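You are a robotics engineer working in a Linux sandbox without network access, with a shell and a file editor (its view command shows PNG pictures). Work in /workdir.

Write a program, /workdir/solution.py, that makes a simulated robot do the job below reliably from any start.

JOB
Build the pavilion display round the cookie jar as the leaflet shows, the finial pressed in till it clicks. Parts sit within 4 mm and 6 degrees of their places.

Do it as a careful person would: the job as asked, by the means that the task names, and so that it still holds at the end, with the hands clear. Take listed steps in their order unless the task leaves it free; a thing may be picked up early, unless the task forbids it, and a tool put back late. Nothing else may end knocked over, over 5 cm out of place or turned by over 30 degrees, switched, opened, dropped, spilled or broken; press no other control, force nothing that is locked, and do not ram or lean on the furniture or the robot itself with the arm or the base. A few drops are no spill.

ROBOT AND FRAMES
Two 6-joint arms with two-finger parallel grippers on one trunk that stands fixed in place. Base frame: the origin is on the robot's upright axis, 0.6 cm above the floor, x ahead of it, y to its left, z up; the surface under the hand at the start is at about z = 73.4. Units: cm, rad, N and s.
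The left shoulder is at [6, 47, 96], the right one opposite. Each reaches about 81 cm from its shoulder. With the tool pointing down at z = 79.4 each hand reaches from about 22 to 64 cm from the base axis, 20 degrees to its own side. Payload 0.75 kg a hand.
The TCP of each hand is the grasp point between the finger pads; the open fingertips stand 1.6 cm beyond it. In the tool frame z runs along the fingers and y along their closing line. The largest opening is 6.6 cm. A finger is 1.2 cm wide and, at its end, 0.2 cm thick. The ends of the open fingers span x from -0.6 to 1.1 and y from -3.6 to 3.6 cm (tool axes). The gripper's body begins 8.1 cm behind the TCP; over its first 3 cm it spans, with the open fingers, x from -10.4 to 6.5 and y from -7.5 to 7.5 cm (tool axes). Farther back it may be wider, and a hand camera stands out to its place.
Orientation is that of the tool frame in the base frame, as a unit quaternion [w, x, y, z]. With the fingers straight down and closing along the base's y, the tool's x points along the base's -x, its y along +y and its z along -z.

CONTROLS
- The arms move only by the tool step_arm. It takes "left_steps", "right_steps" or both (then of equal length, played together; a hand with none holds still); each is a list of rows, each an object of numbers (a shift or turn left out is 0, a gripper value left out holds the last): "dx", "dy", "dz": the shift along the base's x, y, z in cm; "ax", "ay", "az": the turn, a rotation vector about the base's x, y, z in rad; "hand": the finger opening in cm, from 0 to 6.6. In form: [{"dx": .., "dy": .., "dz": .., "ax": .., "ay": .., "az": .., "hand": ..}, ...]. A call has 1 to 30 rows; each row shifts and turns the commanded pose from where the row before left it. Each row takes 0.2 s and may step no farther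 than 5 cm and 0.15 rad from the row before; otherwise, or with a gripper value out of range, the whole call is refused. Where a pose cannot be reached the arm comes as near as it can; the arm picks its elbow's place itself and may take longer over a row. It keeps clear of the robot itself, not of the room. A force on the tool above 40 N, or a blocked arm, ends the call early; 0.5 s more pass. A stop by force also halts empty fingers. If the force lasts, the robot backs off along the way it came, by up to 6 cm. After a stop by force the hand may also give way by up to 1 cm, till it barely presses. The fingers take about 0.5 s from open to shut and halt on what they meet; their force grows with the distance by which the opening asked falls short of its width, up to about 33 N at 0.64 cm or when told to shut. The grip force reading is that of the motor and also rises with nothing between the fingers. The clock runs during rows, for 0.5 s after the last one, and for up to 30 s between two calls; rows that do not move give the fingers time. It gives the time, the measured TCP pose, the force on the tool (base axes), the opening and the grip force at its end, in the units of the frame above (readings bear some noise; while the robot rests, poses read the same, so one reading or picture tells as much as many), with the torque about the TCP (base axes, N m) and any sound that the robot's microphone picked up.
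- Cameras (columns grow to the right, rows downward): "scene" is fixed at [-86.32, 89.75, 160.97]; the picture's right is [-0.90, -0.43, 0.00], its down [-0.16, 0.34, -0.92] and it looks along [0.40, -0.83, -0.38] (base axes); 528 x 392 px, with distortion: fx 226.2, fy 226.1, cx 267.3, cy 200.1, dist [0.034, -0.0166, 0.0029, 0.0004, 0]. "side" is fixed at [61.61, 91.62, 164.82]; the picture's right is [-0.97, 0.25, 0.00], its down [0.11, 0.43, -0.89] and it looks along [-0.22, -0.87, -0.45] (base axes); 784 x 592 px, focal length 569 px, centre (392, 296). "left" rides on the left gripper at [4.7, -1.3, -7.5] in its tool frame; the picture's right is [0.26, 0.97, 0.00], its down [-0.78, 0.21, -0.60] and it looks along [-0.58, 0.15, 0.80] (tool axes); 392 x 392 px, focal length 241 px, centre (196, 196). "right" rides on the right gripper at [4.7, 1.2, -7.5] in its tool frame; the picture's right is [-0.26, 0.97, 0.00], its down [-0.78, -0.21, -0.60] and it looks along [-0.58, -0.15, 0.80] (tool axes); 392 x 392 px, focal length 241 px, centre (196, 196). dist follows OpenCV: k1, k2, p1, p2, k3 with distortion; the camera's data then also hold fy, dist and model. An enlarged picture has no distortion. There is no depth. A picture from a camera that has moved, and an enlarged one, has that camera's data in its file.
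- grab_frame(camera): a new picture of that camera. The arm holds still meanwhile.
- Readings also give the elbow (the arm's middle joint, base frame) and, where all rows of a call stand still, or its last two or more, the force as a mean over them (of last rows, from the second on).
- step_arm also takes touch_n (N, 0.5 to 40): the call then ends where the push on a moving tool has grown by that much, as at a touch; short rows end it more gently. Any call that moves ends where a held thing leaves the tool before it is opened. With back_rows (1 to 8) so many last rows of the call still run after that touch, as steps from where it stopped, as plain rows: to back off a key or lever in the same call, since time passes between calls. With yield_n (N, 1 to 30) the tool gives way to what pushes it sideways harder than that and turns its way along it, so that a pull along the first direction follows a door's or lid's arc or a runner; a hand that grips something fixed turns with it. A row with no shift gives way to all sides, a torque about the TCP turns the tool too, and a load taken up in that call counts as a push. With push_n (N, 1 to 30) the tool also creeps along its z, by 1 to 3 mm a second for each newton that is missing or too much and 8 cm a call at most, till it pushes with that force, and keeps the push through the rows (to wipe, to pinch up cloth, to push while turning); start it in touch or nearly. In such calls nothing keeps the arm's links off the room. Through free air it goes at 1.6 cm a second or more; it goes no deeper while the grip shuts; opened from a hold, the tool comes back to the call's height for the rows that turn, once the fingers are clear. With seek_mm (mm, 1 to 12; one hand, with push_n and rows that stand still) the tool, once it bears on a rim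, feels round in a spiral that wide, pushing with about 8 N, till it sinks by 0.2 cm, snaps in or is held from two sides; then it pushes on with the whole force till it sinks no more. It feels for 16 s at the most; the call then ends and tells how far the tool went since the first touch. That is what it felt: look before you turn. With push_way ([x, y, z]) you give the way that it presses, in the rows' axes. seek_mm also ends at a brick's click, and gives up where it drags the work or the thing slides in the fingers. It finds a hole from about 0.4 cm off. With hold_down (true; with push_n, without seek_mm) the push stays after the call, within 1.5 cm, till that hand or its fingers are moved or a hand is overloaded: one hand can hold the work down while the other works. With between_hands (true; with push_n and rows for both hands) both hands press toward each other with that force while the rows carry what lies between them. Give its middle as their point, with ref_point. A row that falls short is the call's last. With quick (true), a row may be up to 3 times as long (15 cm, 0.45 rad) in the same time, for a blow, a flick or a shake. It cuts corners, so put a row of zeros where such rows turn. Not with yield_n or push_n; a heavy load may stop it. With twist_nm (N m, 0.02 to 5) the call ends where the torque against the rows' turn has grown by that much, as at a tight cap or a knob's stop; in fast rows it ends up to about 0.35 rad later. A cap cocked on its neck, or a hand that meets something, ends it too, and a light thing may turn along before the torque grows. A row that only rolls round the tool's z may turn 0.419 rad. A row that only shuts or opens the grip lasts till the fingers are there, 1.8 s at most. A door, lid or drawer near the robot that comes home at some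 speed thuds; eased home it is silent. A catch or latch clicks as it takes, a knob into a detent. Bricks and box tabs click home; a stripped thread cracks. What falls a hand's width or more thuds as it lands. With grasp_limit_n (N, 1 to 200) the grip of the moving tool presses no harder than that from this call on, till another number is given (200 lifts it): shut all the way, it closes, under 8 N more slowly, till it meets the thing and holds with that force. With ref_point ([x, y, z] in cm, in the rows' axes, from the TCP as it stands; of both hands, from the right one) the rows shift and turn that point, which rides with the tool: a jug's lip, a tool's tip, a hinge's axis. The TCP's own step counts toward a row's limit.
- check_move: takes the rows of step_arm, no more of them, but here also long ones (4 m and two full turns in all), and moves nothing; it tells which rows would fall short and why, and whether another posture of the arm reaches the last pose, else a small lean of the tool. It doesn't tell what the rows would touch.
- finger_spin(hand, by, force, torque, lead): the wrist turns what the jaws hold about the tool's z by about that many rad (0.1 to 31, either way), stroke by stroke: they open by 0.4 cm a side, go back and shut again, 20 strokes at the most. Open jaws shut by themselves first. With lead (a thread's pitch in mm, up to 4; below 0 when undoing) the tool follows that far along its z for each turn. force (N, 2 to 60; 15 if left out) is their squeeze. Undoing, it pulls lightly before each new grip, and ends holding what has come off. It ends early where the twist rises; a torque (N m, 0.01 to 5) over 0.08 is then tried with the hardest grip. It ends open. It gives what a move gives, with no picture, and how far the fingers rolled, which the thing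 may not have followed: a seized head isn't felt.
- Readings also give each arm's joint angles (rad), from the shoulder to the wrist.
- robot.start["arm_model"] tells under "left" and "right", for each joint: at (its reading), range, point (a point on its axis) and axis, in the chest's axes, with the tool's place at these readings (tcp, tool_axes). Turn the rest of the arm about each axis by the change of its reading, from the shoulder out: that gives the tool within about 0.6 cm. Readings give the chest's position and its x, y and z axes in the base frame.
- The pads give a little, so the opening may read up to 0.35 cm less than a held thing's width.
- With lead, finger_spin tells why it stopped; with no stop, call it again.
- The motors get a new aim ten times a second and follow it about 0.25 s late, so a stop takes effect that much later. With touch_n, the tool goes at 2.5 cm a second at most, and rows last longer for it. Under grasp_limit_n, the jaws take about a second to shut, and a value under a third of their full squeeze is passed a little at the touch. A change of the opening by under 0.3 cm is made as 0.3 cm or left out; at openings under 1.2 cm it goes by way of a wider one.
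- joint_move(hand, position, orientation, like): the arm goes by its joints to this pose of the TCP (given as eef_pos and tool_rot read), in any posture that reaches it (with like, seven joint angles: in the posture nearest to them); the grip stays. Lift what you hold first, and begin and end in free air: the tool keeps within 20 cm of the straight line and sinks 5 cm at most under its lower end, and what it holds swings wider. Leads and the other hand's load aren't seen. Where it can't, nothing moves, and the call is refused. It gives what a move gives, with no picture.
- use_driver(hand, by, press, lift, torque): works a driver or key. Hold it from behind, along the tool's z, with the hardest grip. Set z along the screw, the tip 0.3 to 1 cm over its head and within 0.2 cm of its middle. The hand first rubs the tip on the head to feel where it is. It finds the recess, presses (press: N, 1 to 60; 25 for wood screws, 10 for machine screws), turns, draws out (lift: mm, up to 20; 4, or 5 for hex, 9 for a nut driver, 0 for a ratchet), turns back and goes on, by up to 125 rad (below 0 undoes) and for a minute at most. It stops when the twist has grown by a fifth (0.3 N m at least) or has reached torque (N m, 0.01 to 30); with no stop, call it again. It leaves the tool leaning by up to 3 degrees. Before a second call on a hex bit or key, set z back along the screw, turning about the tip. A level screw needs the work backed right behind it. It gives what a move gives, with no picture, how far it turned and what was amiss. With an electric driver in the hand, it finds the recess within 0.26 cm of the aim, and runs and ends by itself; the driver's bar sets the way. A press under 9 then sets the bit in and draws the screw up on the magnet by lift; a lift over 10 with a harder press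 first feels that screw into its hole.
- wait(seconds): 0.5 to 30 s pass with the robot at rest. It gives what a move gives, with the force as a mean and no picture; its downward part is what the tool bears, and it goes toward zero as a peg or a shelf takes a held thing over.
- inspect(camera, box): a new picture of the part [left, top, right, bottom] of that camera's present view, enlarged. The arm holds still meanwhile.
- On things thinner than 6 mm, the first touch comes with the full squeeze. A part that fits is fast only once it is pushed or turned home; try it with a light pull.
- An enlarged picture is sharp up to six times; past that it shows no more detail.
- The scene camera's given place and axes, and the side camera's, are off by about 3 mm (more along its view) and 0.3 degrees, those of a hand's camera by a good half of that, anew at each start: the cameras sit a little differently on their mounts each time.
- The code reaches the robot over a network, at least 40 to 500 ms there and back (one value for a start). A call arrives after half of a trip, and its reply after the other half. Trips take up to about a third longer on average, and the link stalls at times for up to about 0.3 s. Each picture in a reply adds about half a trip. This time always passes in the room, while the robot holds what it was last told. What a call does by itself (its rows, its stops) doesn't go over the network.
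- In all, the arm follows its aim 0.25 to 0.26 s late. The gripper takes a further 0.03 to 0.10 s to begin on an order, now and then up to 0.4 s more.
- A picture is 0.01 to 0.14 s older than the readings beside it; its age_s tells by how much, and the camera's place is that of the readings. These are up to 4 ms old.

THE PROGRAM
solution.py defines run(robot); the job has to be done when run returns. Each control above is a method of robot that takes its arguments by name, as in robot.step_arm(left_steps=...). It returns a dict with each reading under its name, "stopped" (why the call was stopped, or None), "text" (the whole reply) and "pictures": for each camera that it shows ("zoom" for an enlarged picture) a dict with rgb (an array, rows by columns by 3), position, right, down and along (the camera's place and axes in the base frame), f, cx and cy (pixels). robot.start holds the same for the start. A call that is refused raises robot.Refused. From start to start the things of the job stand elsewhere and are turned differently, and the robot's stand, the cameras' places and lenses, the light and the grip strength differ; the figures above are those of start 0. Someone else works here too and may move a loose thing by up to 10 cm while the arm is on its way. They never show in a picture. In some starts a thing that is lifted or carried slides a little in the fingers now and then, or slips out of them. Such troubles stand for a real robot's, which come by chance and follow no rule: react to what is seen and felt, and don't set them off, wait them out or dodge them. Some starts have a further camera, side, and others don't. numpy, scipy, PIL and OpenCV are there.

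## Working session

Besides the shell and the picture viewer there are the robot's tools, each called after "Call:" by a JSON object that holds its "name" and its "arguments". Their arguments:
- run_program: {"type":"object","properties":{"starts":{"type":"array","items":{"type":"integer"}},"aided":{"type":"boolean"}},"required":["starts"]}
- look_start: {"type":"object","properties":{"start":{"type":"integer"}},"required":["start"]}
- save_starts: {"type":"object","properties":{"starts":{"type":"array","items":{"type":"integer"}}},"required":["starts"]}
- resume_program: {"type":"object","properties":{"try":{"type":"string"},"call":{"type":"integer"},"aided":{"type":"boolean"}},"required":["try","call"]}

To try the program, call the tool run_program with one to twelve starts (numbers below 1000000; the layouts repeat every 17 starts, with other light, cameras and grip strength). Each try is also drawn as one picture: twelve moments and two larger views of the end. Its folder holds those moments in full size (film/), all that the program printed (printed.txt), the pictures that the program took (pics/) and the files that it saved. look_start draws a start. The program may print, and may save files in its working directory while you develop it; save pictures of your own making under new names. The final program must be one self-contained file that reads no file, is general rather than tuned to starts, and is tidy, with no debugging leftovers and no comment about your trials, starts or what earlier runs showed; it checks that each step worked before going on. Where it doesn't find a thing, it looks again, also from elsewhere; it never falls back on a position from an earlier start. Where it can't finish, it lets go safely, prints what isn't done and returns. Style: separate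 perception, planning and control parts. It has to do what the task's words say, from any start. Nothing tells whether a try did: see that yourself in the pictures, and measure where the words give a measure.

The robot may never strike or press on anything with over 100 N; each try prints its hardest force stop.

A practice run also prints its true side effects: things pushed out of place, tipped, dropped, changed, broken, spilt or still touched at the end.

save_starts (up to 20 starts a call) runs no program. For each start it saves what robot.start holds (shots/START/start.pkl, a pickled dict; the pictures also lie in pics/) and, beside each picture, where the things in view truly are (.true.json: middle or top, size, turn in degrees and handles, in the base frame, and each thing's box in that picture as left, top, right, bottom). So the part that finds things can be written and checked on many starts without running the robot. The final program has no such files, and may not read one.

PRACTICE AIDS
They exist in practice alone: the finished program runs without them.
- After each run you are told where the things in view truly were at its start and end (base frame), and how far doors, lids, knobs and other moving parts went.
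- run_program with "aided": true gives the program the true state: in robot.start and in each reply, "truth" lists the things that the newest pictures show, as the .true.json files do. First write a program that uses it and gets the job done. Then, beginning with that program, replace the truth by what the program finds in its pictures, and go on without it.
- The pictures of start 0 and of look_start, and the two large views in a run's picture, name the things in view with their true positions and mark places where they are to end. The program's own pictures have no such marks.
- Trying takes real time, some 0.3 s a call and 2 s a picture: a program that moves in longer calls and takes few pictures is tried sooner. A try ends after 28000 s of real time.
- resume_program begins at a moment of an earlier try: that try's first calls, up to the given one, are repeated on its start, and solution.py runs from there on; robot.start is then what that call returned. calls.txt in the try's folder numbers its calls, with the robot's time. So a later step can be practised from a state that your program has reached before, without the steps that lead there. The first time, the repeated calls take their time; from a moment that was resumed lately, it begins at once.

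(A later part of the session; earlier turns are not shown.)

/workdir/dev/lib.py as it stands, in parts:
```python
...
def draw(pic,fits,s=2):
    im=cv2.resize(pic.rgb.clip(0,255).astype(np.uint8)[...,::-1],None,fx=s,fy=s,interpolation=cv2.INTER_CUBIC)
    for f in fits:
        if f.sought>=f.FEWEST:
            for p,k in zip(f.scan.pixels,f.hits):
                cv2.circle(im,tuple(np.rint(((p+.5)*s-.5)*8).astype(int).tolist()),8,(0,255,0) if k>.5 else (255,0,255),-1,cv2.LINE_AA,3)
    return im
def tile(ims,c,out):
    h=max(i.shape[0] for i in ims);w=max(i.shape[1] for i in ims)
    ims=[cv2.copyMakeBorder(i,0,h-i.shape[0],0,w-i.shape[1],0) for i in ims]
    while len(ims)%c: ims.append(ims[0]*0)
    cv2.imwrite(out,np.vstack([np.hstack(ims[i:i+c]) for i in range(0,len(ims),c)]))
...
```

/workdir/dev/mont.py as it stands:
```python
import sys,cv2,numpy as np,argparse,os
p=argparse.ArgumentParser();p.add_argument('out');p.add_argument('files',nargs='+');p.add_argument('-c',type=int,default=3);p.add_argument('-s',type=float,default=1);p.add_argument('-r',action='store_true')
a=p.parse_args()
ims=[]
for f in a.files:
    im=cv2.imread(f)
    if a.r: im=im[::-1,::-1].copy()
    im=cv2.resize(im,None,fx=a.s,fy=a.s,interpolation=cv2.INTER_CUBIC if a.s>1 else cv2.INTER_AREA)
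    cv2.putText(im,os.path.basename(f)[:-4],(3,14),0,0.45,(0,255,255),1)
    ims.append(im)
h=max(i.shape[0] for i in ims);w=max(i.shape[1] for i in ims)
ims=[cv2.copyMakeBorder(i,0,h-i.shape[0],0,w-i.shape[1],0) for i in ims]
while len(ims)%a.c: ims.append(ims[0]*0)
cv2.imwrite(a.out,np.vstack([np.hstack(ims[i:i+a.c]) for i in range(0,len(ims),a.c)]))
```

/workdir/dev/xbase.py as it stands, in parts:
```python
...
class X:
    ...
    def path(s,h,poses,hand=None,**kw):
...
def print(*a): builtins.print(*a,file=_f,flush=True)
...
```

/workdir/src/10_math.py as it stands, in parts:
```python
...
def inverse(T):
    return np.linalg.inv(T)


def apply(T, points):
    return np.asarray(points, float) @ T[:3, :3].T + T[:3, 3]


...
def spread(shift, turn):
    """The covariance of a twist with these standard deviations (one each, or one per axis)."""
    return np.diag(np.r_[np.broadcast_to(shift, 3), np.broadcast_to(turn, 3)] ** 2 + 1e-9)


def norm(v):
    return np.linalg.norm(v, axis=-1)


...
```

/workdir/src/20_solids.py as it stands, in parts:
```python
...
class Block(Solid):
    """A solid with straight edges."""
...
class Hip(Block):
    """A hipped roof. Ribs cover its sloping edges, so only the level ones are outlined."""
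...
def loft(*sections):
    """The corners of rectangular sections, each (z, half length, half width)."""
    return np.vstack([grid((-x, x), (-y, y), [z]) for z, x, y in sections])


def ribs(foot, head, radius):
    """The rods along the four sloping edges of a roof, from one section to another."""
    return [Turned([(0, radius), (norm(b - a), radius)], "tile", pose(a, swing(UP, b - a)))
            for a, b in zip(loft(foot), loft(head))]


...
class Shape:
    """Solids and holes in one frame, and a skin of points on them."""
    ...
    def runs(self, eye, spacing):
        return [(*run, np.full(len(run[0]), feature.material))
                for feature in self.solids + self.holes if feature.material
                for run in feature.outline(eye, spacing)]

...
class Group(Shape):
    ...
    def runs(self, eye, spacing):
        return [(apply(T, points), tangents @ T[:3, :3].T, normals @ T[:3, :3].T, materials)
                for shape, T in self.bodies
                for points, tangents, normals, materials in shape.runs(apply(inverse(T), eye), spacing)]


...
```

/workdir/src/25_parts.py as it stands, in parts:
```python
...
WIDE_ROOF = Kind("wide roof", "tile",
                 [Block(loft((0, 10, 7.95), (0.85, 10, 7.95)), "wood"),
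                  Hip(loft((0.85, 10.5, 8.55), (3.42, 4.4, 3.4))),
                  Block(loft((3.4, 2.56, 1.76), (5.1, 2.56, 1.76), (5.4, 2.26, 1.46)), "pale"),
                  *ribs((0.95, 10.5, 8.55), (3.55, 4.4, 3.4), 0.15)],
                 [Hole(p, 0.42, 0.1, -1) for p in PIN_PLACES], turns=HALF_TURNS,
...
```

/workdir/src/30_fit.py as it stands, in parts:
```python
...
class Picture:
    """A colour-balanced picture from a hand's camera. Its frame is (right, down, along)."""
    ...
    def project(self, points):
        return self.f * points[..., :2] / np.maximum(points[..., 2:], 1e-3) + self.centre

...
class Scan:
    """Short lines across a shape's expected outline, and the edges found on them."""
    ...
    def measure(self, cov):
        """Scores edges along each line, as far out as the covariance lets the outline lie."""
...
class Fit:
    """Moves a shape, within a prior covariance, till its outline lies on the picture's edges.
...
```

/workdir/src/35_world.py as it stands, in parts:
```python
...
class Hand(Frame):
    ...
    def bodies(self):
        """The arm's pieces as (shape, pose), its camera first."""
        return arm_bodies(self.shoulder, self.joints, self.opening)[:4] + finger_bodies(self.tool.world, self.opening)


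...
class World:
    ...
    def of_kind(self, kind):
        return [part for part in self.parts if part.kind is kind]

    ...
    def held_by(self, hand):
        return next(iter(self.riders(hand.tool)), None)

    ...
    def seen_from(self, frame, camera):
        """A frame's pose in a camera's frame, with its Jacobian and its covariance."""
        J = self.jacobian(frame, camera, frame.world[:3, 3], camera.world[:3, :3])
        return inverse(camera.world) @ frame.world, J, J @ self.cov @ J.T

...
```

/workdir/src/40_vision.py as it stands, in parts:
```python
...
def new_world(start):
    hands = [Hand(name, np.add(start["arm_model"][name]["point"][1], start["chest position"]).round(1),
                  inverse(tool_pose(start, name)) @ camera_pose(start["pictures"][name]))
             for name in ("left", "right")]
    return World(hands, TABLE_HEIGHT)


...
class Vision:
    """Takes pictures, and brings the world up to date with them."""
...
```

View /workdir/pics/m.png

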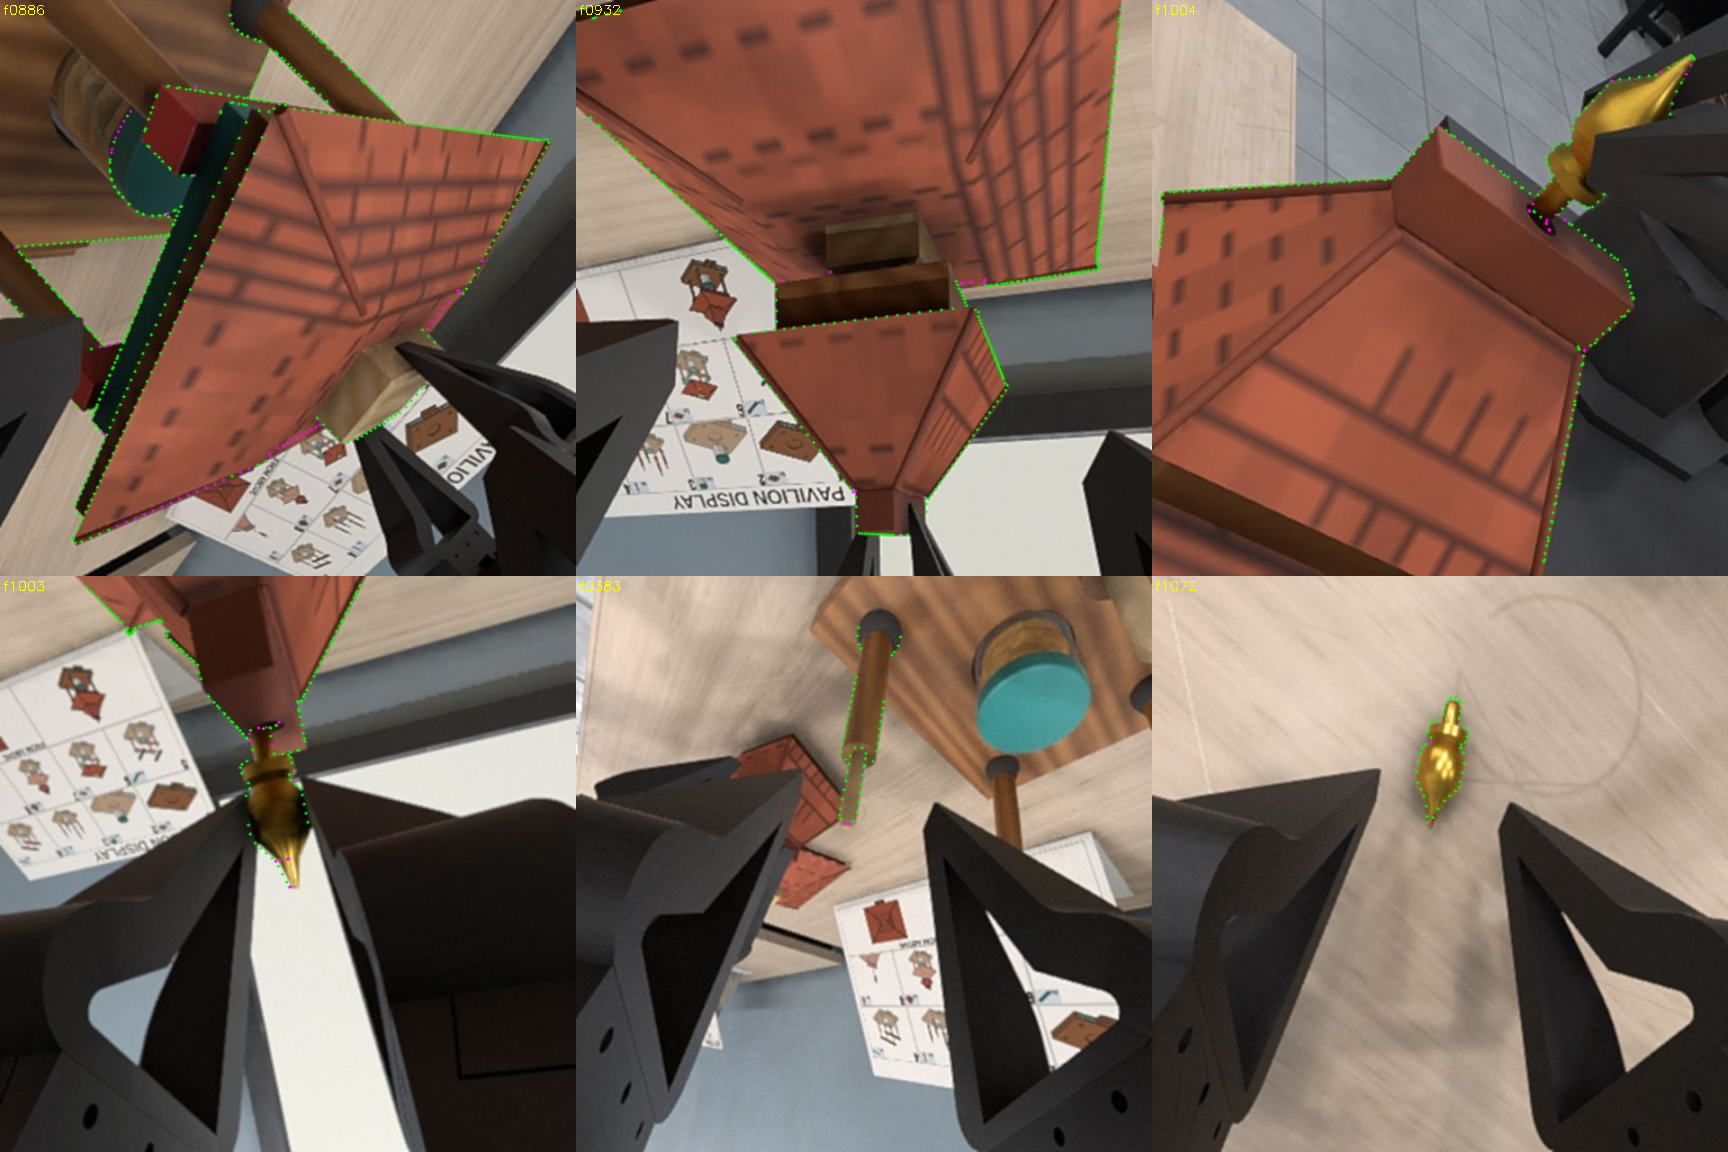

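```bash
cd /workdir; cat dev/cal.py dev/pshapes.py; ls runs/016_start1 | head -5; ls runs/016_start1/pics | tail -5; ls runs/016_start1/pics | wc -l; tail -3 runs/016_start1/calls.txt; du -sh runs; df -h . | tail -1
```

```text
from lib import *
name=sys.argv[1];keys=sys.argv[2].split(',');its=int(sys.argv[3])
L=[e for e in load('006_*') if 't' in e and true_pose(e['t'])[0]==name]
views={}
for e in L: views.setdefault((e['run'],e['h'],tuple(e['position'])),[]).append(e)
def cal_terms(F,names):
    Js=[];Gs=[];rs=[];ws=[]
    for sc in F.scans:
        k=np.argmin(np.abs(sc.offsets)+99*(sc.scores<.1),1);r=sc.offsets[np.arange(len(k)),k];ok=sc.scores[np.arange(len(k)),k]>=.1
        T=sc.body.world;eye=apply(inverse(T),sc.picture.eye);sp=max(6*norm(sc.body.middle-sc.picture.eye)/sc.picture.f,sc.body.shape.radius/30)
        def pts(shape): return [run[0] for f in shape.solids+shape.holes if f.material for run in f.outline(eye,sp)]
        P0=pts(sc.body.shape);A=np.vstack(P0);idx=np.argmin(norm(apply(inverse(T),sc.points)[:,None]-A),1)
        g=np.zeros((len(r),len(keys)))
        for j,key in enumerate(keys):
            P1=pts(SP[sc.body.shape.name,key])
            if len(P1)!=len(P0): continue
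            B=np.vstack([b if len(a)==len(b) else a for a,b in zip(P0,P1)])
            g[:,j]=((sc.picture.project(apply(T,B[idx]))[0]-sc.picture.project(apply(T,A[idx]))[0])*sc.normals).sum(1)/1e-3
        g[np.abs(g)>3*sc.scale[:,None]]=0
        Js.append(sc.jacobian);Gs.append(g);rs.append(r);ws.append(ok/sc.variance/(1+(r/(sc.noise*RB))**2)**2)
    J,g,r,w=map(np.concatenate,(Js,Gs,rs,ws))
    Hi=np.linalg.inv((J.T*w)@J+F.information);C=(g.T*w)@J
    return (g.T*w)@g-C@Hi@C.T,(g.T*w)@r-C@Hi@((J.T*w)@r-F.information@F.moved)
for it in range(its):
    RB=[6,4,2,1.5][max(0,min(3,it-its+4))]
    names=[name]+(['post'] if name=='holder' else [])
    S={n:mk(n,G) for n in names};SP={(n,k):mk(n,dict(G,**{k:G[k]+1e-3})) for n in names for k in keys}
    H=np.eye(len(keys))/.3**2;b=np.zeros(len(keys));ims=[];res=[];t0=time.time();sup=[]
    for (run,h,_),es in views.items():
        e=es[0];cam=Frame(camT(e));body=Frame(true_pose(e['t'])[1],None,S[name]);bodies=[body]
        pics=[Picture(e,cam,e['gain']) for e in es]
        bl=[Frame(inverse(MOUNT[h]),cam,fingers(e['r'][h+'_width']))] if h!='side' else []
        pri={cam:spread(.6,.05) if h!='side' else spread(.4,.005)}
        if name=='finial': pri[body]=spread(.01,.05)
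        if name=='holder':
            for x in(-9,-4.5,0,4.5):
                bodies.append(Frame(pose([x,0,2.4]),body,S['post']))
        F=Fit([(p,bb) for p in pics for bb in bodies],pri,bl+bodies)
        if not F.scans: continue
        s=F.support(body)[0];sup.append(round(s,2))
        ims.append(cv2.resize(draw(pics[-1],F.scans),None,fx=.62*392/pics[-1].size[0],fy=.62*392/pics[-1].size[0],interpolation=cv2.INTER_AREA))
        res.append(dict(run=run,h=h,true=cam.local,read=camT(e),r=e['r'],cmd=e['cmd'],cov=F.covariance(cam),s=s))
        if s>.45:
            a,c=cal_terms(F,names);H+=a;b+=c
    d=np.linalg.solve(H,b)
    for k,v in zip(keys,d): G[k]=round(G[k]+v,4)
print(round((time.time()-t0)/len(views),2),'s/view',*sup)
print(' '.join(f'{k}={G[k]:.3f}({v:+.3f},{s:.3f})' for k,v,s in zip(keys,d,np.sqrt(np.diag(np.linalg.inv(H))))))
G2=json.load(open('G.json')) if os.path.exists('G.json') else {}
G2.update({k:G[k] for k in keys});json.dump(G2,open('G.json','w'))
pickle.dump(res,open(f'res_{name}.pkl','wb'))
tile(ims[::max(1,len(ims)//8)][:8],4,'/workdir/pics/m.png')
# parametric shapes for calibration
G=dict(z0=.2,px=10,py=8,pz=2.8,hx=7.2,hy=5.2,hr=.55,hc=.1,sw=3,s1=1.9,s2=.95,
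 jr=2.75,j0=4.5,j1=5.5,j2=2.6,jz=5.7,
 pr=.5,b0=1.3,b1=.35,b2=1.5,b3=1.0,sr=.8,sz=9.7,tr=.35,t1=13.7,t2=.2,tz=13.9,
 bw=.8,bh=1.6,ll=8.5,lh=7,sl=6.5,sh=5,br=.4,bc=.1,
 wx=9.8,wy=7.8,wz=1.2,ex=10.5,ey=8.5,ez=.1,fx=4.4,fy=3.4,fz=3.6,nx=2.5,ny=1.7,nz=5.4,nc=.2,wr=.16,wa=1.35,wb=3.65,
 kx=4,ky=3,kz=2.2,gx=5.1,gy=4.1,mx=2.5,my=.7,mz=7.5,rx=2.5,ry=.7,rz=9.1,rr=.3,rc=.08,kr=.14,ka=2.3,kb=7.5,
 fr=.25,f0=.9,f1=.55,f2=.35,f3=.35,f4=1.5,f5=.8,f6=2.4,f7=.35,f8=3.5,f9=.05,fa=.55,
 ox=11.5,oy=3,oz=2.4,orr=.35)
Q=[(1,1),(1,-1),(-1,-1),(-1,1)]
def mk(name,G):
    g=type('g',(),G)
    if name=='plinth': return Shape(name,[Block([(g.z0,g.px,g.py),(g.pz,g.px,g.py)],'wood'),Block([(g.z0,g.sw,.6),(g.s1,g.sw,.6)],None,(0,-8.6)),Block([(g.z0,g.sw,.6),(g.s2,g.sw,.6)],'wood',(0,-9.8))],[Hole((i*g.hx,j*g.hy,g.pz),g.hr,g.hc) for i,j in Q])
    if name=='jar': return Shape(name,[Turned([(0,2.6),(g.j0,2.6)],None),Turned([(g.j0,g.jr),(g.j1,g.jr),(g.jz,g.j2)],'teal')])
    if name=='post': return Shape(name,[Turned([(-1.6,g.pr-.1),(-1.5,g.pr),(0,g.pr)],'wood'),Turned([(0,g.b0),(g.b1,g.b0),(g.b2,g.b3)],'dark'),Turned([(g.b2,g.sr),(g.sz,g.sr)],'wood'),Turned([(g.sz,g.tr),(g.t1,g.tr),(g.tz,g.t2)],'pale')])
    if name in('long beam','short beam'):
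        l,h,m=(g.ll,g.lh,'red') if name[0]=='l' else (g.sl,g.sh,'teal')
        return Shape(name,[Block([(0,l,g.bw),(g.bh,l,g.bw)],m)],[Hole((i*h,0,z),g.br,g.bc,f) for i in(-1,1) for z,f in((0,-1),(g.bh,1))])
    if name=='wide roof': return Shape(name,[Block([(0,g.wx,g.wy),(g.wz,g.wx,g.wy)],'wood'),Hip([(g.wz,g.ex,g.ey),(g.fz,g.fx,g.fy)]),Block([(g.fz,g.nx,g.ny),(g.nz-g.nc,g.nx,g.ny),(g.nz,g.nx-g.nc,g.ny-g.nc)],'pale')]+[rod((i*g.ex,j*g.ey,g.wa),(i*g.fx,j*g.fy,g.wb),g.wr,'tile') for i,j in Q],[Hole((i*g.hx,j*g.hy,0),.42,.1,-1) for i,j in Q])
    if name=='steep roof': return Shape(name,[Block([(0,g.kx,g.ky),(g.kz,g.kx,g.ky)],'wood'),Hip([(g.kz,g.gx,g.gy),(g.mz,g.mx,g.my)]),Block([(g.mz,g.rx,g.ry),(g.rz,g.rx,g.ry)],'tile')]+[rod((i*g.gx,j*g.gy,g.ka),(i*g.mx,j*g.my,g.kb),g.kr,'tile') for i,j in Q],[Hole((0,0,g.rz),g.rr,g.rc)])
    if name=='finial': return Shape(name,[Turned([(-g.f0,g.fr-.07),(-g.f0+.08,g.fr),(0,g.fr)],'gold'),Turned([(0,g.f1),(g.f2,g.f1),(g.fa,g.f3)],'gold'),Turned([(g.fa,g.f3),(g.f4,g.f5),(g.f6,g.f7)],'gold'),Turned([(g.f6,g.f7),(g.f8,g.f9)],'gold')])
    if name=='holder': return Shape(name,[Block([(0,g.ox,g.oy),(g.oz,g.ox,g.oy)],'pale')],[Hole((9,0,g.oz),g.orr,.08)])
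calls.txt
f0008.jpg
f0009.jpg
f0010.jpg
f0011.jpg
994_zoom.png
997_right.json
997_right.png
998_zoom.json
998_zoom.png
500
1061 1408.3 s joint_move
1062 1408.5 s grab_frame
1063 1414.3 s step_arm
1.3G	runs
/dev/vda        252G  3.1G   79G   4% /
```

```bash
cd /workdir/dev; cat > rp.py <<'EOF'
from lib import *
import zlib,copy
class Run:
    def __init__(s,name):
        s.dir=f'/workdir/runs/{name}';d=pickle.loads(zlib.decompress(open(s.dir+'/snaps.pkz','rb').read()));s.start,s.snaps=d['start'],d['snaps']
        fs=sorted([f for f in glob.glob(s.dir+'/pics/*.png') if not os.path.basename(f).startswith('000')],key=lambda f:int(os.path.basename(f).split('_')[0]))
        ns=sorted(n for n,v in s.snaps.items() if 'hand' in v);s.files=dict(zip(ns,fs[len(fs)-len(ns):]))
    def world(s,n,resume=False):
        w=new_world(s.start);sn=s.snaps[n];sn=sn['resume'] if resume or 'cov' not in sn else sn;fr=list(w.rows);w.cov=sn['cov'].astype(float);w.cov+=1e-7*np.eye(len(w.cov))
        for f,d in zip(fr,sn['frames']): f.__dict__.update({k:(fr[v[1]] if isinstance(v,tuple) and len(v)==2 and isinstance(v[0],str) else v) for k,v in d.items()})
        return w
    def pic(s,n,w=None):
        w=w or s.world(n);sn=s.snaps[n];i=int(sn['hand']=='right')
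        return w,Picture(dict(sn['cam'],rgb=cv2.imread(s.files[n])[...,::-1]),w.hands[i],sn['gains'][i])
EOF
cat > cal2.py <<'EOF'
from rp import *
def wide(g): return Shape([Block(loft((0,g['wx'],g['wy']),(g['wz'],g['wx'],g['wy'])),'wood'),Hip(loft((g['wz'],g['ex'],g['ey']),(g['fz'],g['fx'],g['fy']))),
   Block(loft((g['fz']-.02,g['nx'],g['ny']),(g['nz']-g['nc'],g['nx'],g['ny']),(g['nz'],g['nx']-g['nd'],g['ny']-g['nd'])),'pale'),*ribs((g['wa'],g['ex'],g['ey']),(g['wb'],g['rx'],g['ry']),.15)])
G=dict(wx=10,wy=7.95,wz=.85,ex=10.5,ey=8.55,fz=3.6,fx=4.4,fy=3.4,nx=2.56,ny=1.76,nz=5.4,nc=.3,nd=.3,wa=.95,wb=3.75,rx=4.4,ry=3.4)
mk=wide;kind=WIDE_ROOF;keys=[k for k in G if k not in('fx','fy','rx')]
V=[]
for r in('016_start1','016_start2','016_start7'):
    R=Run(r)
    for n in R.files:
        w=R.world(n);p=w.of_kind(kind)[0]
        if p.known and p.parent is not w.table and not w.held_by(w.hands[0]) is w.parts[-1] and not w.held_by(w.hands[1]) is w.parts[-1]:
            w,pic=R.pic(n,w);T,_,cov=w.seen_from(p,pic.hand.camera);V.append([pic,T,Vision(None,w).bodies(pic,[p]),cov])
print(len(V))
for it in range(5):
    S=mk(G);SP={k:mk(dict(G,**{k:G[k]+1e-3})) for k in keys};H=np.eye(len(keys))/.3**2;H[3,3]=1e6;b=np.zeros(len(keys));ims=[];sup=[];RB=[6,4,2,1.5,1.5][it]
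    for v in V:
        pic,T,oth,cov=v;F=Fit(pic,S,T,spread(.2,.01),oth)
        if F.support<.6: continue
        sup.append(F.support);ims.append(draw(pic,[F],1.25));T=F.pose;sc=Scan(pic,S,T,oth)
        if len(sc.points)<12: continue
        sc.measure(spread(.02,.001))
        k=np.argmin(np.abs(sc.offsets)+99*(sc.scores<.1),1);r=sc.offsets[np.arange(len(k)),k];ok=sc.scores[np.arange(len(k)),k]>=.1
        eye=inverse(T)[:3,3];sp=min(max(6*norm(apply(T,S.middle))/pic.f,S.radius/40),S.radius/7)
        P0=[x[0] for x in S.runs(eye,sp)];A=np.vstack(P0);idx=np.argmin(norm(apply(inverse(T),sc.points)[:,None]-A),1);g=np.zeros((len(r),len(keys)))
        for j,key in enumerate(keys):
            P1=[x[0] for x in SP[key].runs(eye,sp)]
            if len(P1)!=len(P0): continue
            B=np.vstack([y if len(x)==len(y) else x for x,y in zip(P0,P1)]);g[:,j]=((pic.project(apply(T,B[idx]))-pic.project(apply(T,A[idx])))*sc.normals).sum(1)/1e-3
        g[np.abs(g)>3*sc.scale[:,None]]=0;J=sc.jacobian;wt=ok/sc.variance/(1+(r/(sc.noise*RB))**2)**2
        Hi=inverse((J.T*wt)@J+F.prior);C=(g.T*wt)@J;H+=(g.T*wt)@g-C@Hi@C.T;b+=(g.T*wt)@r-C@Hi@((J.T*wt)@r-F.prior@F.moved)
    d=np.linalg.solve(H,b)
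    for k,x in zip(keys,d): G[k]+=x
    print(np.mean(sup),np.min(sup))
print(' '.join(f'{k}={G[k]:.3f}({v:+.3f},{s:.3f})' for k,v,s in zip(keys,d,np.sqrt(np.diag(inverse(H))))))
tile([ims[i] for i in np.argsort(sup)[:12:2]],3,'../pics/m.png')
EOF
time python cal2.py
```

```text
138
0.9373587939029995 0.7862921776425852
0.9551111472702901 0.8503509732413552
0.9545628402538764 0.8477233374444548
0.9533468121027252 0.8504385376482007
0.952538769173646 0.8473044707976152
wx=9.876(-0.001,0.005) wy=7.903(+0.001,0.006) wz=0.960(-0.000,0.004) ex=10.498(-0.000,0.001) ey=8.515(+0.000,0.004) fz=3.699(+0.002,0.006) nx=2.580(-0.000,0.002) ny=1.794(+0.000,0.002) nz=5.345(-0.001,0.007) nc=0.226(-0.001,0.008) nd=0.255(-0.001,0.015) wa=1.054(-0.002,0.005) wb=3.625(-0.003,0.007) ry=3.692(+0.034,0.012)
real	0m39.758s
user	0m39.383s
sys	0m0.409s
```

View /workdir/pics/m.png

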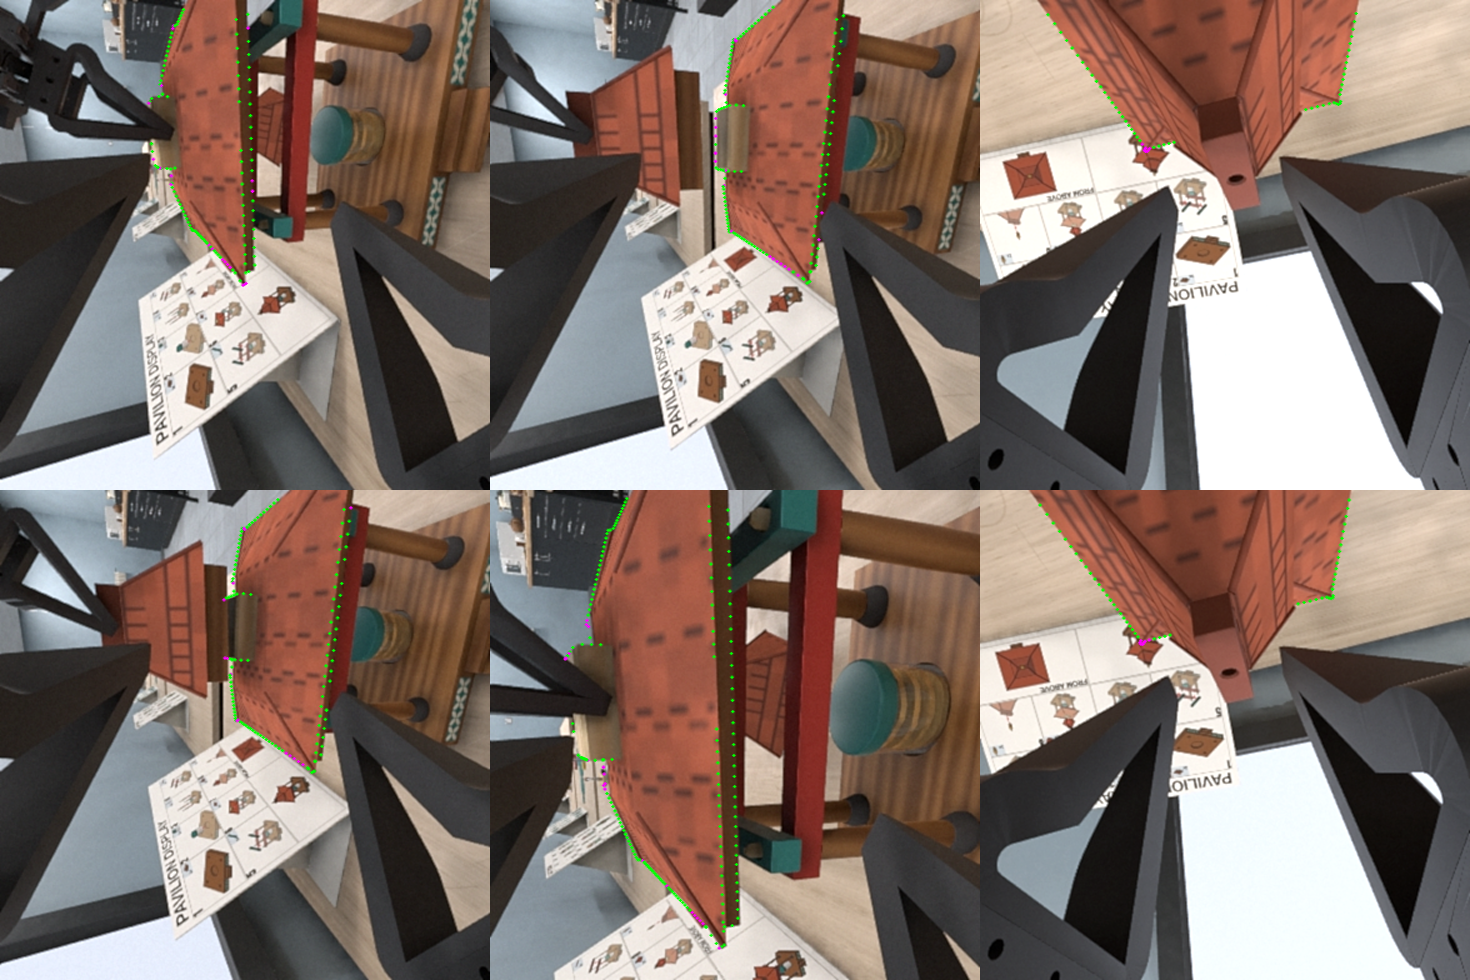

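```bash
cd /workdir/dev; sed -i "s/(g\['wb'\],g\['rx'\],g\['ry'\])/(g['wb'],g['fx'],g['fy'])/; s/not in('fx','fy','rx')/not in('rx','ry')/; s/^G=dict(.*/G=dict(wx=9.9,wy=7.9,wz=.96,ex=10.5,ey=8.5,fz=3.62,fx=4.6,fy=3.7,nx=2.58,ny=1.79,nz=5.35,nc=.22,nd=.25,wa=1.05,wb=3.65,rx=4.4,ry=3.4)/" cal2.py; python cal2.py
python - <<'EOF'
import re,glob,numpy as np
np.set_printoptions(precision=2,suppress=True,linewidth=200)
rows=[]
for f in glob.glob('/workdir/runs/016*/steps.txt'):
    prev=None
    for l in open(f):
        g=re.findall(r'\[([^\]]*)\]',l);n=int(g[0]);a=[np.array(x.split(),float) for x in g[1:]]
        if prev and prev[0]==n-1:
            d=a[0]-prev[1];rows.append([np.linalg.norm(d),d[2],np.linalg.norm(a[1][:2]),a[1][2]])
        prev=(n,a[0]+a[1])
R=np.array(rows)
for sg in(-1,1):
  for lo,hi in((0,.15),(.15,.3),(.3,.5),(.5,.75),(.75,1.2),(1.2,9)):
    m=(R[:,0]>lo)&(R[:,0]<=hi)&(R[:,1]*sg>0)
    if m.any(): print(sg,lo,hi,m.sum(),'lat',np.percentile(R[m,2],[50,80,95,100]),'z',np.percentile(R[m,3],[2,20,50,80,98]))
EOF
awk -F'[][]' '$2>=426 && $2<=445 || $2>=452 && $2<=497' ../runs/016_start2/steps.txt
```

```text
138
0.9504969081222671 0.8280112522408578
0.9575803590398801 0.857851713203036
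0.9589188862390635 0.8617232248876399
0.9585404489591709 0.8588927621966299
0.9583337667608932 0.8598127093450021
wx=9.880(-0.000,0.005) wy=7.905(+0.000,0.006) wz=0.961(-0.000,0.004) ex=10.500(+0.000,0.001) ey=8.519(+0.000,0.004) fz=3.535(-0.004,0.005) fx=4.982(+0.013,0.010) fy=3.944(+0.015,0.007) nx=2.581(-0.000,0.002) ny=1.794(-0.000,0.002) nz=5.335(-0.002,0.007) nc=0.211(-0.003,0.008) nd=0.223(-0.008,0.015) wa=1.052(-0.000,0.005) wb=3.451(-0.006,0.005)
-1 0 0.15 34 lat [0.08 0.13 0.16 0.22] z [-0.37 -0.17 -0.06  0.1   0.19]
-1 0.15 0.3 485 lat [0.07 0.12 0.2  0.38] z [-0.37  0.05  0.18  0.23  0.32]
-1 0.3 0.5 516 lat [0.1  0.15 0.23 2.5 ] z [-0.44 -0.17  0.01  0.25  0.36]
-1 0.5 0.75 468 lat [0.09 0.16 0.24 1.72] z [-0.4  -0.16 -0.04  0.05  0.24]
-1 0.75 1.2 24 lat [0.2  0.61 2.18 3.35] z [-0.35 -0.24 -0.06  0.15  1.7 ]
-1 1.2 9 18 lat [0.78 1.52 2.74 3.11] z [-0.39 -0.07  0.85  2.02  2.4 ]
1 0 0.15 16 lat [0.09 0.17 0.19 0.24] z [-0.18 -0.09  0.04  0.14  0.36]
1 0.15 0.3 77 lat [0.09 0.16 0.24 0.38] z [-0.3  -0.14  0.    0.15  0.4 ]
1 0.3 0.5 112 lat [0.09 0.14 0.21 1.  ] z [-0.54 -0.21 -0.04  0.1   0.39]
1 0.5 0.75 264 lat [0.09 0.14 0.2  1.35] z [-0.46 -0.19 -0.03  0.09  0.38]
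1 0.75 1.2 419 lat [0.09 0.16 0.23 1.54] z [-0.32 -0.11 -0.01  0.09  0.42]
1 1.2 9 6 lat [0.65 0.78 0.85 0.87] z [-0.14  0.03  1.54  2.52  2.94]
[427] l [ 46.3  -10.18  89.98] [-0.1   0.16 -0.04] [0.22 0.3  0.31] [ 0.25 -2.99 -0.31 -0.05 -0.36  0.34] [ 12.9 -20.3  -1. ] 0.053
[428] l [ 46.24 -10.08  89.25] [-0.02  0.21 -0.03] [0.18 0.03 0.41] [ 0.26 -0.03 -0.55 -0.49 -0.29  0.66] [ 1.9 -2.4  4. ] 0.053
[429] l [ 46.28 -10.14  88.55] [-0.06  0.18 -0.33] [0.31 0.38 0.03] [ 0.18  0.   -1.04 -0.22 -0.3   0.49] [-4.1  4.6  3.2] 0.053
[432] l [ 46.29 -10.16  87.95] [ 0.01  0.23 -0.41] [0.38 0.33 0.37] [ 0.11 -0.08 -0.28 -0.16 -0.34  0.38] [ 2.4 -3.8  6.1] 0.053
[433] l [ 46.29 -10.16  87.95] [ 0.01  0.15 -0.18] [ 0.25 -0.16 -0.18] [ 0.05 -3.01 -1.1  -0.33  0.01  0.2 ] [ 4.4 -6.3 -5.9] 0.051
[434] l [ 46.29 -10.16  87.95] [-0.01 -0.03  0.16] [-0.35  0.22  0.05] [-0.01 -0.25 -1.13  0.18  0.19 -0.3 ] [-0.6  1.   3.2] 0.051
[435] l [ 46.29 -10.16  87.95] [-0.04  0.11  0.05] [0.15 0.38 0.12] [-0.08 -0.1  -1.16  0.58 -0.25 -0.47] [-9.6 16.1  0.9] 0.051
[436] l [ 46.29 -10.16  87.95] [-0.    0.03 -0.11] [ 0.16 -0.05  0.15] [-0.03 -0.18 -1.19  0.16 -0.3  -0.07] [-8.  13.1  1.4] 0.051
[437] l [ 46.29 -10.14  87.53] [ 0.03  0.04 -0.02] [-0.06 -0.38  0.  ] [-0.   -0.02 -0.34 -0.46  0.27  0.34] [  7.4 -11.8   8.2] 0.051
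[438] l [ 46.29 -10.16  87.22] [0.03 0.08 0.3 ] [ 0.08 -0.5   0.03] [ 0.05  0.43 -0.91 -1.25  0.4   0.78] [-1.7  5.6  6.4] 0.051
[439] l [ 46.29 -10.16  87.22] [0.13 0.09 0.34] [-0.17 -0.16 -0.1 ] [-0.13  0.82 -1.1  -0.95  0.47  0.31] [-0.7  1.7  6.9] 0.051
[440] l [ 46.29 -10.16  87.27] [ 0.05 -0.02  0.27] [-0.02 -0.53 -0.11] [-0.08  1.06 -1.21 -0.44  0.62  0.04] [-8.8 14.3  7.3] 0.051
[441] l [ 46.29 -10.16  87.24] [ 0.03 -0.05  0.17] [ 0.22 -0.48 -0.35] [-0.03  1.09 -1.01 -0.73  0.51 -0.23] [-8.6 13.5  8.7] 0.051
[442] l [ 46.29 -10.16  87.2 ] [ 0.01 -0.27  0.21] [-0.77 -0.42 -0.29] [ 0.02  1.1   0.15 -0.62  0.78 -0.35] [ 4.6 -8.2 15.3] 0.051
[452] l [ 46.32 -10.25  88.54] [-0.26  0.22 -0.58] [ 0.87  0.24 -0.08] [ 0.25 -2.89 -0.65 -0.32 -0.23  0.11] [ 12.6 -18.9  -2.3] 0.048
[455] l [ 46.29 -10.11  87.87] [-0.08  0.11 -0.04] [0.19 0.24 0.22] [ 0.28 -2.72 -0.1  -0.45 -0.48  0.22] [ 10.5 -17.2  -2.6] 0.048
[456] l [ 46.29 -10.11  87.87] [-0.09  0.07 -0.2 ] [-0.3   0.2   0.11] [ 0.26 -0.23 -1.27 -0.37  0.24  0.51] [-9.7 15.2  0.5] 0.048
[457] l [ 46.29 -10.11  87.87] [ 0.01  0.04 -0.12] [0.02 0.13 0.13] [ 0.24 -0.29 -1.35  0.09  0.27  0.69] [-11.4  15.7   0.2] 0.048
[458] l [ 46.3  -10.08  87.45] [0.16 0.06 0.08] [-0.12 -0.54 -0.18] [ 0.11 -0.15 -0.17 -0.23  0.48 -0.23] [  7.3 -11.1   7.9] 0.048
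[459] l [ 46.29 -10.1   87.23] [0.09 0.05 0.28] [-0.18 -0.32  0.21] [-0.12  0.16 -0.73 -0.88  0.67  0.38] [-4.4  7.8  5.4] 0.048
[460] l [ 46.29 -10.1   87.22] [0.04 0.09 0.32] [ 0.29 -0.11 -0.43] [-0.25  0.49 -0.67 -0.2   0.21 -0.85] [-8.1 14.2  4.6] 0.048
[461] l [ 46.29 -10.1   87.24] [ 0.11 -0.01  0.16] [-0.15 -0.16  0.25] [-0.26  0.52 -0.5  -0.31 -0.15 -0.33] [-0.2  2.2  8.3] 0.048
[462] l [ 46.29 -10.11  87.12] [ 0.14 -0.15  0.31] [-0.52 -0.87 -0.35] [-0.28  0.65  0.02 -0.8   0.79  0.08] [ 10.7 -12.7  11. ] 0.048
[463] l [ 46.29 -10.11  87.12] [ 0.03 -0.13  0.34] [-0.5  -0.44 -0.35] [-0.3   0.89 -0.63 -0.61  1.39 -0.36] [ 6.2 -5.5 10.8] 0.048
[464] l [ 46.29 -10.1   87.15] [-0.06 -0.06  0.37] [ 0.17 -0.54 -0.25] [-0.14  1.22 -0.65 -0.51  1.23 -0.26] [-2.8  5.3 10.3] 0.048
[465] l [ 46.29 -10.1   87.21] [ 0.11 -0.14  0.26] [-0.41 -0.64 -0.08] [ 0.14  1.27 -0.59 -1.18  0.44  0.53] [ 2.4 -4.2 10.5] 0.048
[466] l [ 46.29 -10.1   87.17] [ 0.16 -0.14  0.32] [-0.69 -0.37 -0.21] [ 0.02  1.36  0.23 -0.8   1.1   0.07] [ 5.8 -6.9 13.1] 0.048
[470] l [ 46.42 -10.21  87.91] [-0.07  0.24 -0.47] [0.69 0.36 0.23] [ 0.02 -2.96 -0.85 -0.48 -0.12  0.51] [ 6.8 -8.7 -4.7] 0.048
[471] l [ 46.42 -10.21  87.95] [-0.13  0.15 -0.23] [ 0.42  0.36 -0.03] [ 0.02 -2.86 -1.22 -0.24 -0.38  0.3 ] [-0.9  1.6 -5.8] 0.047
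[472] l [ 46.42 -10.21  88.22] [ 0.02  0.14 -0.25] [ 0.47 -0.01  0.12] [ 0.02 -2.97 -1.33 -0.4  -0.09  0.64] [ 1.4 -0.2 -6. ] 0.047
[473] l [ 46.42 -10.21  88.47] [-0.14  0.01 -0.08] [ 0.16  0.15 -0.39] [ 0.02 -2.87 -1.57  0.27  0.12 -0.2 ] [-0.8  1.1 -6.1] 0.047
[474] l [ 46.42 -10.21  88.62] [0.08 0.04 0.02] [ 0.03 -0.19  0.22] [ 0.03 -2.88 -1.54 -0.33  0.14  0.37] [-1.3  1.2 -7.2] 0.047
[477] l [ 46.25 -10.09  88.04] [-0.2   0.2  -0.46] [ 0.77  0.46 -0.04] [-0.04 -2.92 -0.25  0.34 -0.57 -0.39] [ 12.6 -17.4  -4.5] 0.047
[480] l [ 46.25 -10.1   87.79] [-0.05  0.03 -0.12] [-0.21 -0.09  0.08] [-0.01 -0.31 -1.04 -0.17  0.05  0.25] [-9.7 14.7  1.3] 0.047
[481] l [ 46.22 -10.08  87.37] [-0.07  0.02  0.18] [ 0.06  0.19 -0.  ] [ 0.   -0.08 -1.04  0.25 -0.48 -0.08] [-5.4 10.1  2.1] 0.047
[482] l [ 46.23 -10.09  87.25] [ 0.03 -0.12  0.19] [-0.48 -0.28 -0.03] [ 0.02 -0.01 -1.08 -0.    0.02  0.19] [-1.   2.5  4. ] 0.047
[483] l [ 46.24 -10.09  87.13] [ 0.05 -0.05  0.15] [-0.35 -0.23  0.17] [ 0.05  0.08 -1.16 -0.72  0.46  0.91] [-5.3  9.1  2.8] 0.047
[484] l [ 46.25 -10.1   87.04] [-0.01  0.24 -0.54] [0.84 0.46 0.11] [-0.03 -0.23 -1.16 -0.51 -0.16  0.61] [-8.3 15.1  1.3] 0.047
[487] l [46.22 -9.98 86.2 ] [-0.07  0.01 -0.01] [ 0.07  0.12 -0.27] [-0.13 -0.14 -1.29  0.76  0.11 -0.88] [-10.   15.8   1.1] 0.047
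[488] l [ 46.25 -10.05  85.86] [0.02 0.01 0.05] [-0.29 -0.02 -0.  ] [-0.18 -0.   -1.56  0.84  0.52 -0.85] [-10.3  16.4   2.1] 0.047
[489] l [ 46.27 -10.11  85.62] [ 0.16 -0.03  0.3 ] [-0.23 -0.27  0.44] [-0.16  0.06 -1.26  0.03  0.35  0.12] [-9.9 16.4  3.9] 0.047
[490] l [ 46.27 -10.11  85.62] [ 0.09 -0.14  0.29] [-0.15 -0.76 -0.46] [-0.15  0.13  0.28 -0.54  0.28 -0.15] [ 5.7 -7.9  9.8] 0.047
[491] l [ 46.27 -10.11  85.62] [ 0.   -0.11  0.24] [-0.29 -0.35 -0.29] [-0.13  0.31  0.18 -0.57  0.69 -0.36] [  9.3 -13.9   9.9] 0.047
[492] l [ 46.27 -10.11  85.62] [0.03 0.03 0.23] [-0.16  0.2   0.02] [-0.22  0.54 -0.49  0.09  0.52 -0.86] [-2.8  5.9  6.1] 0.047
[493] l [ 46.27 -10.11  85.62] [ 0.02 -0.04  0.24] [-0.24 -0.06  0.15] [-0.21  0.72 -0.47 -0.03 -0.12 -0.55] [-4.8  8.8  8.2] 0.047
[494] l [ 46.27 -10.11  85.62] [ 0.05 -0.14  0.37] [-0.39 -0.34 -0.15] [-0.19  0.9  -0.34 -0.16  0.11  0.04] [0.1 2.4 7.5] 0.047
[495] l [ 46.27 -10.11  85.62] [ 0.07 -0.11  0.17] [-0.32 -0.59 -0.24] [-0.17  0.97  0.05 -0.72  0.75  0.08] [  7.3 -10.4  13.4] 0.047
[496] l [ 46.27 -10.11  85.62] [ 0.01 -0.07  0.26] [-0.14 -0.29 -0.2 ] [-0.15  1.15 -0.48 -0.76  0.86 -0.07] [-0.3  1.7 13.2] 0.047
```

```bash
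cd /workdir; grep -h "would meet" -B6 runs/016_start13/out.txt | cut -c1-420; awk -F'[][]' '$2>=652 && $2<=658' runs/016_start13/steps.txt; grep -h "joint 5" -B3 runs/016_start13/out.txt | cut -c1-400; python - <<'EOF'
import cv2,numpy as np
a=cv2.imread('shots/0/pics/000_scene.png');b=cv2.imread('shots/17/pics/000_scene.png');c=cv2.imread('shots/22/pics/000_scene.png')
ims=[cv2.resize(x[110:330,90:350],None,fx=2.4,fy=2.4,interpolation=cv2.INTER_CUBIC) for x in(a,b,c)]
cv2.imwrite('pics/m.png',np.hstack(ims))
EOF
python dev/mont.py pics/m2.png $(ls runs/016_start13/f0[56]*.jpg | awk 'NR%7==2' | head -8) -c 4 -s 0.55
```

```text
[641]     glide True 1 [0.39 0.73 1.93] [ 7.1 -5.1 -3.6]
[641]   held 1.49
[641] SET short0 left cost 4.5 lean 0.40>0.45 open 3.8 at [50.18  6.28 78.83] to table [23.    3.71  0.8 ] t=1038 real=743 cpu=39
[642]   see #642l short0=100/0.05
[645]   see #645l short0=98/0.06
[645]   misfit [-0.34 -0.44  6.83] [-0.49 -0.42  7.16] inhand [ 0.2   0.01 -0.11  0.01  0.11 -0.01]
[657] !! step_arm None ["left hand out of reach, approached as far as the arm can: row 2 (row 2: the arm would meet the robot's body; short by 0.8 cm and 0.017 rad)"]
[652] l [22.67  2.52 79.83] [-0.61  0.05 -0.04] [0.41 1.61 0.87] [-0.05  5.23 -2.34  1.53 -1.86 -1.9 ] [-4.3 14.5  2.2] 0.033
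[653] l [22.69  2.54 79.48] [-0.37  0.82 -0.56] [1.29 0.67 0.15] [-0.04  5.35 -1.58  1.82 -1.69 -1.84] [ 1.1 -4.1  3.4] 0.033
[654] l [22.75  2.6  78.55] [-0.16  0.58 -0.3 ] [ 0.93  0.25 -0.14] [-0.03  5.5  -2.76  1.74 -1.62 -1.94] [-3.9 13.9  2.5] 0.033
[655] l [22.78  2.63 77.88] [-0.05  0.17 -0.13] [ 0.3   0.12 -0.24] [-0.02  5.49 -3.1   1.7  -1.56 -2.14] [-5.  13.4  3.2] 0.033
[656] l [22.81  2.66 77.39] [ 0.07 -0.13  0.07] [-0.29 -0.24  0.1 ] [-0.    5.52 -2.96  1.59 -1.41 -1.95] [-4.8 10.6  3. ] 0.033
[681]     glide True 1 [-0.2   0.98  4.47] [-1.7  2.5 -5.5]
[682]   see #682l short0=99/0.02
[682]   misfit [-0.36  1.21  6.07] [-0.19  1.21  5.45] inhand [ 0.17  0.01 -0.08  0.01  0.1  -0.  ]
[696] !! step_arm None ['left hand out of reach, approached as far as the arm can: row 8 (row 8: joint 5 at its end (1 is at the shoulder); short by 0.6 cm and 0.035 rad)']
```

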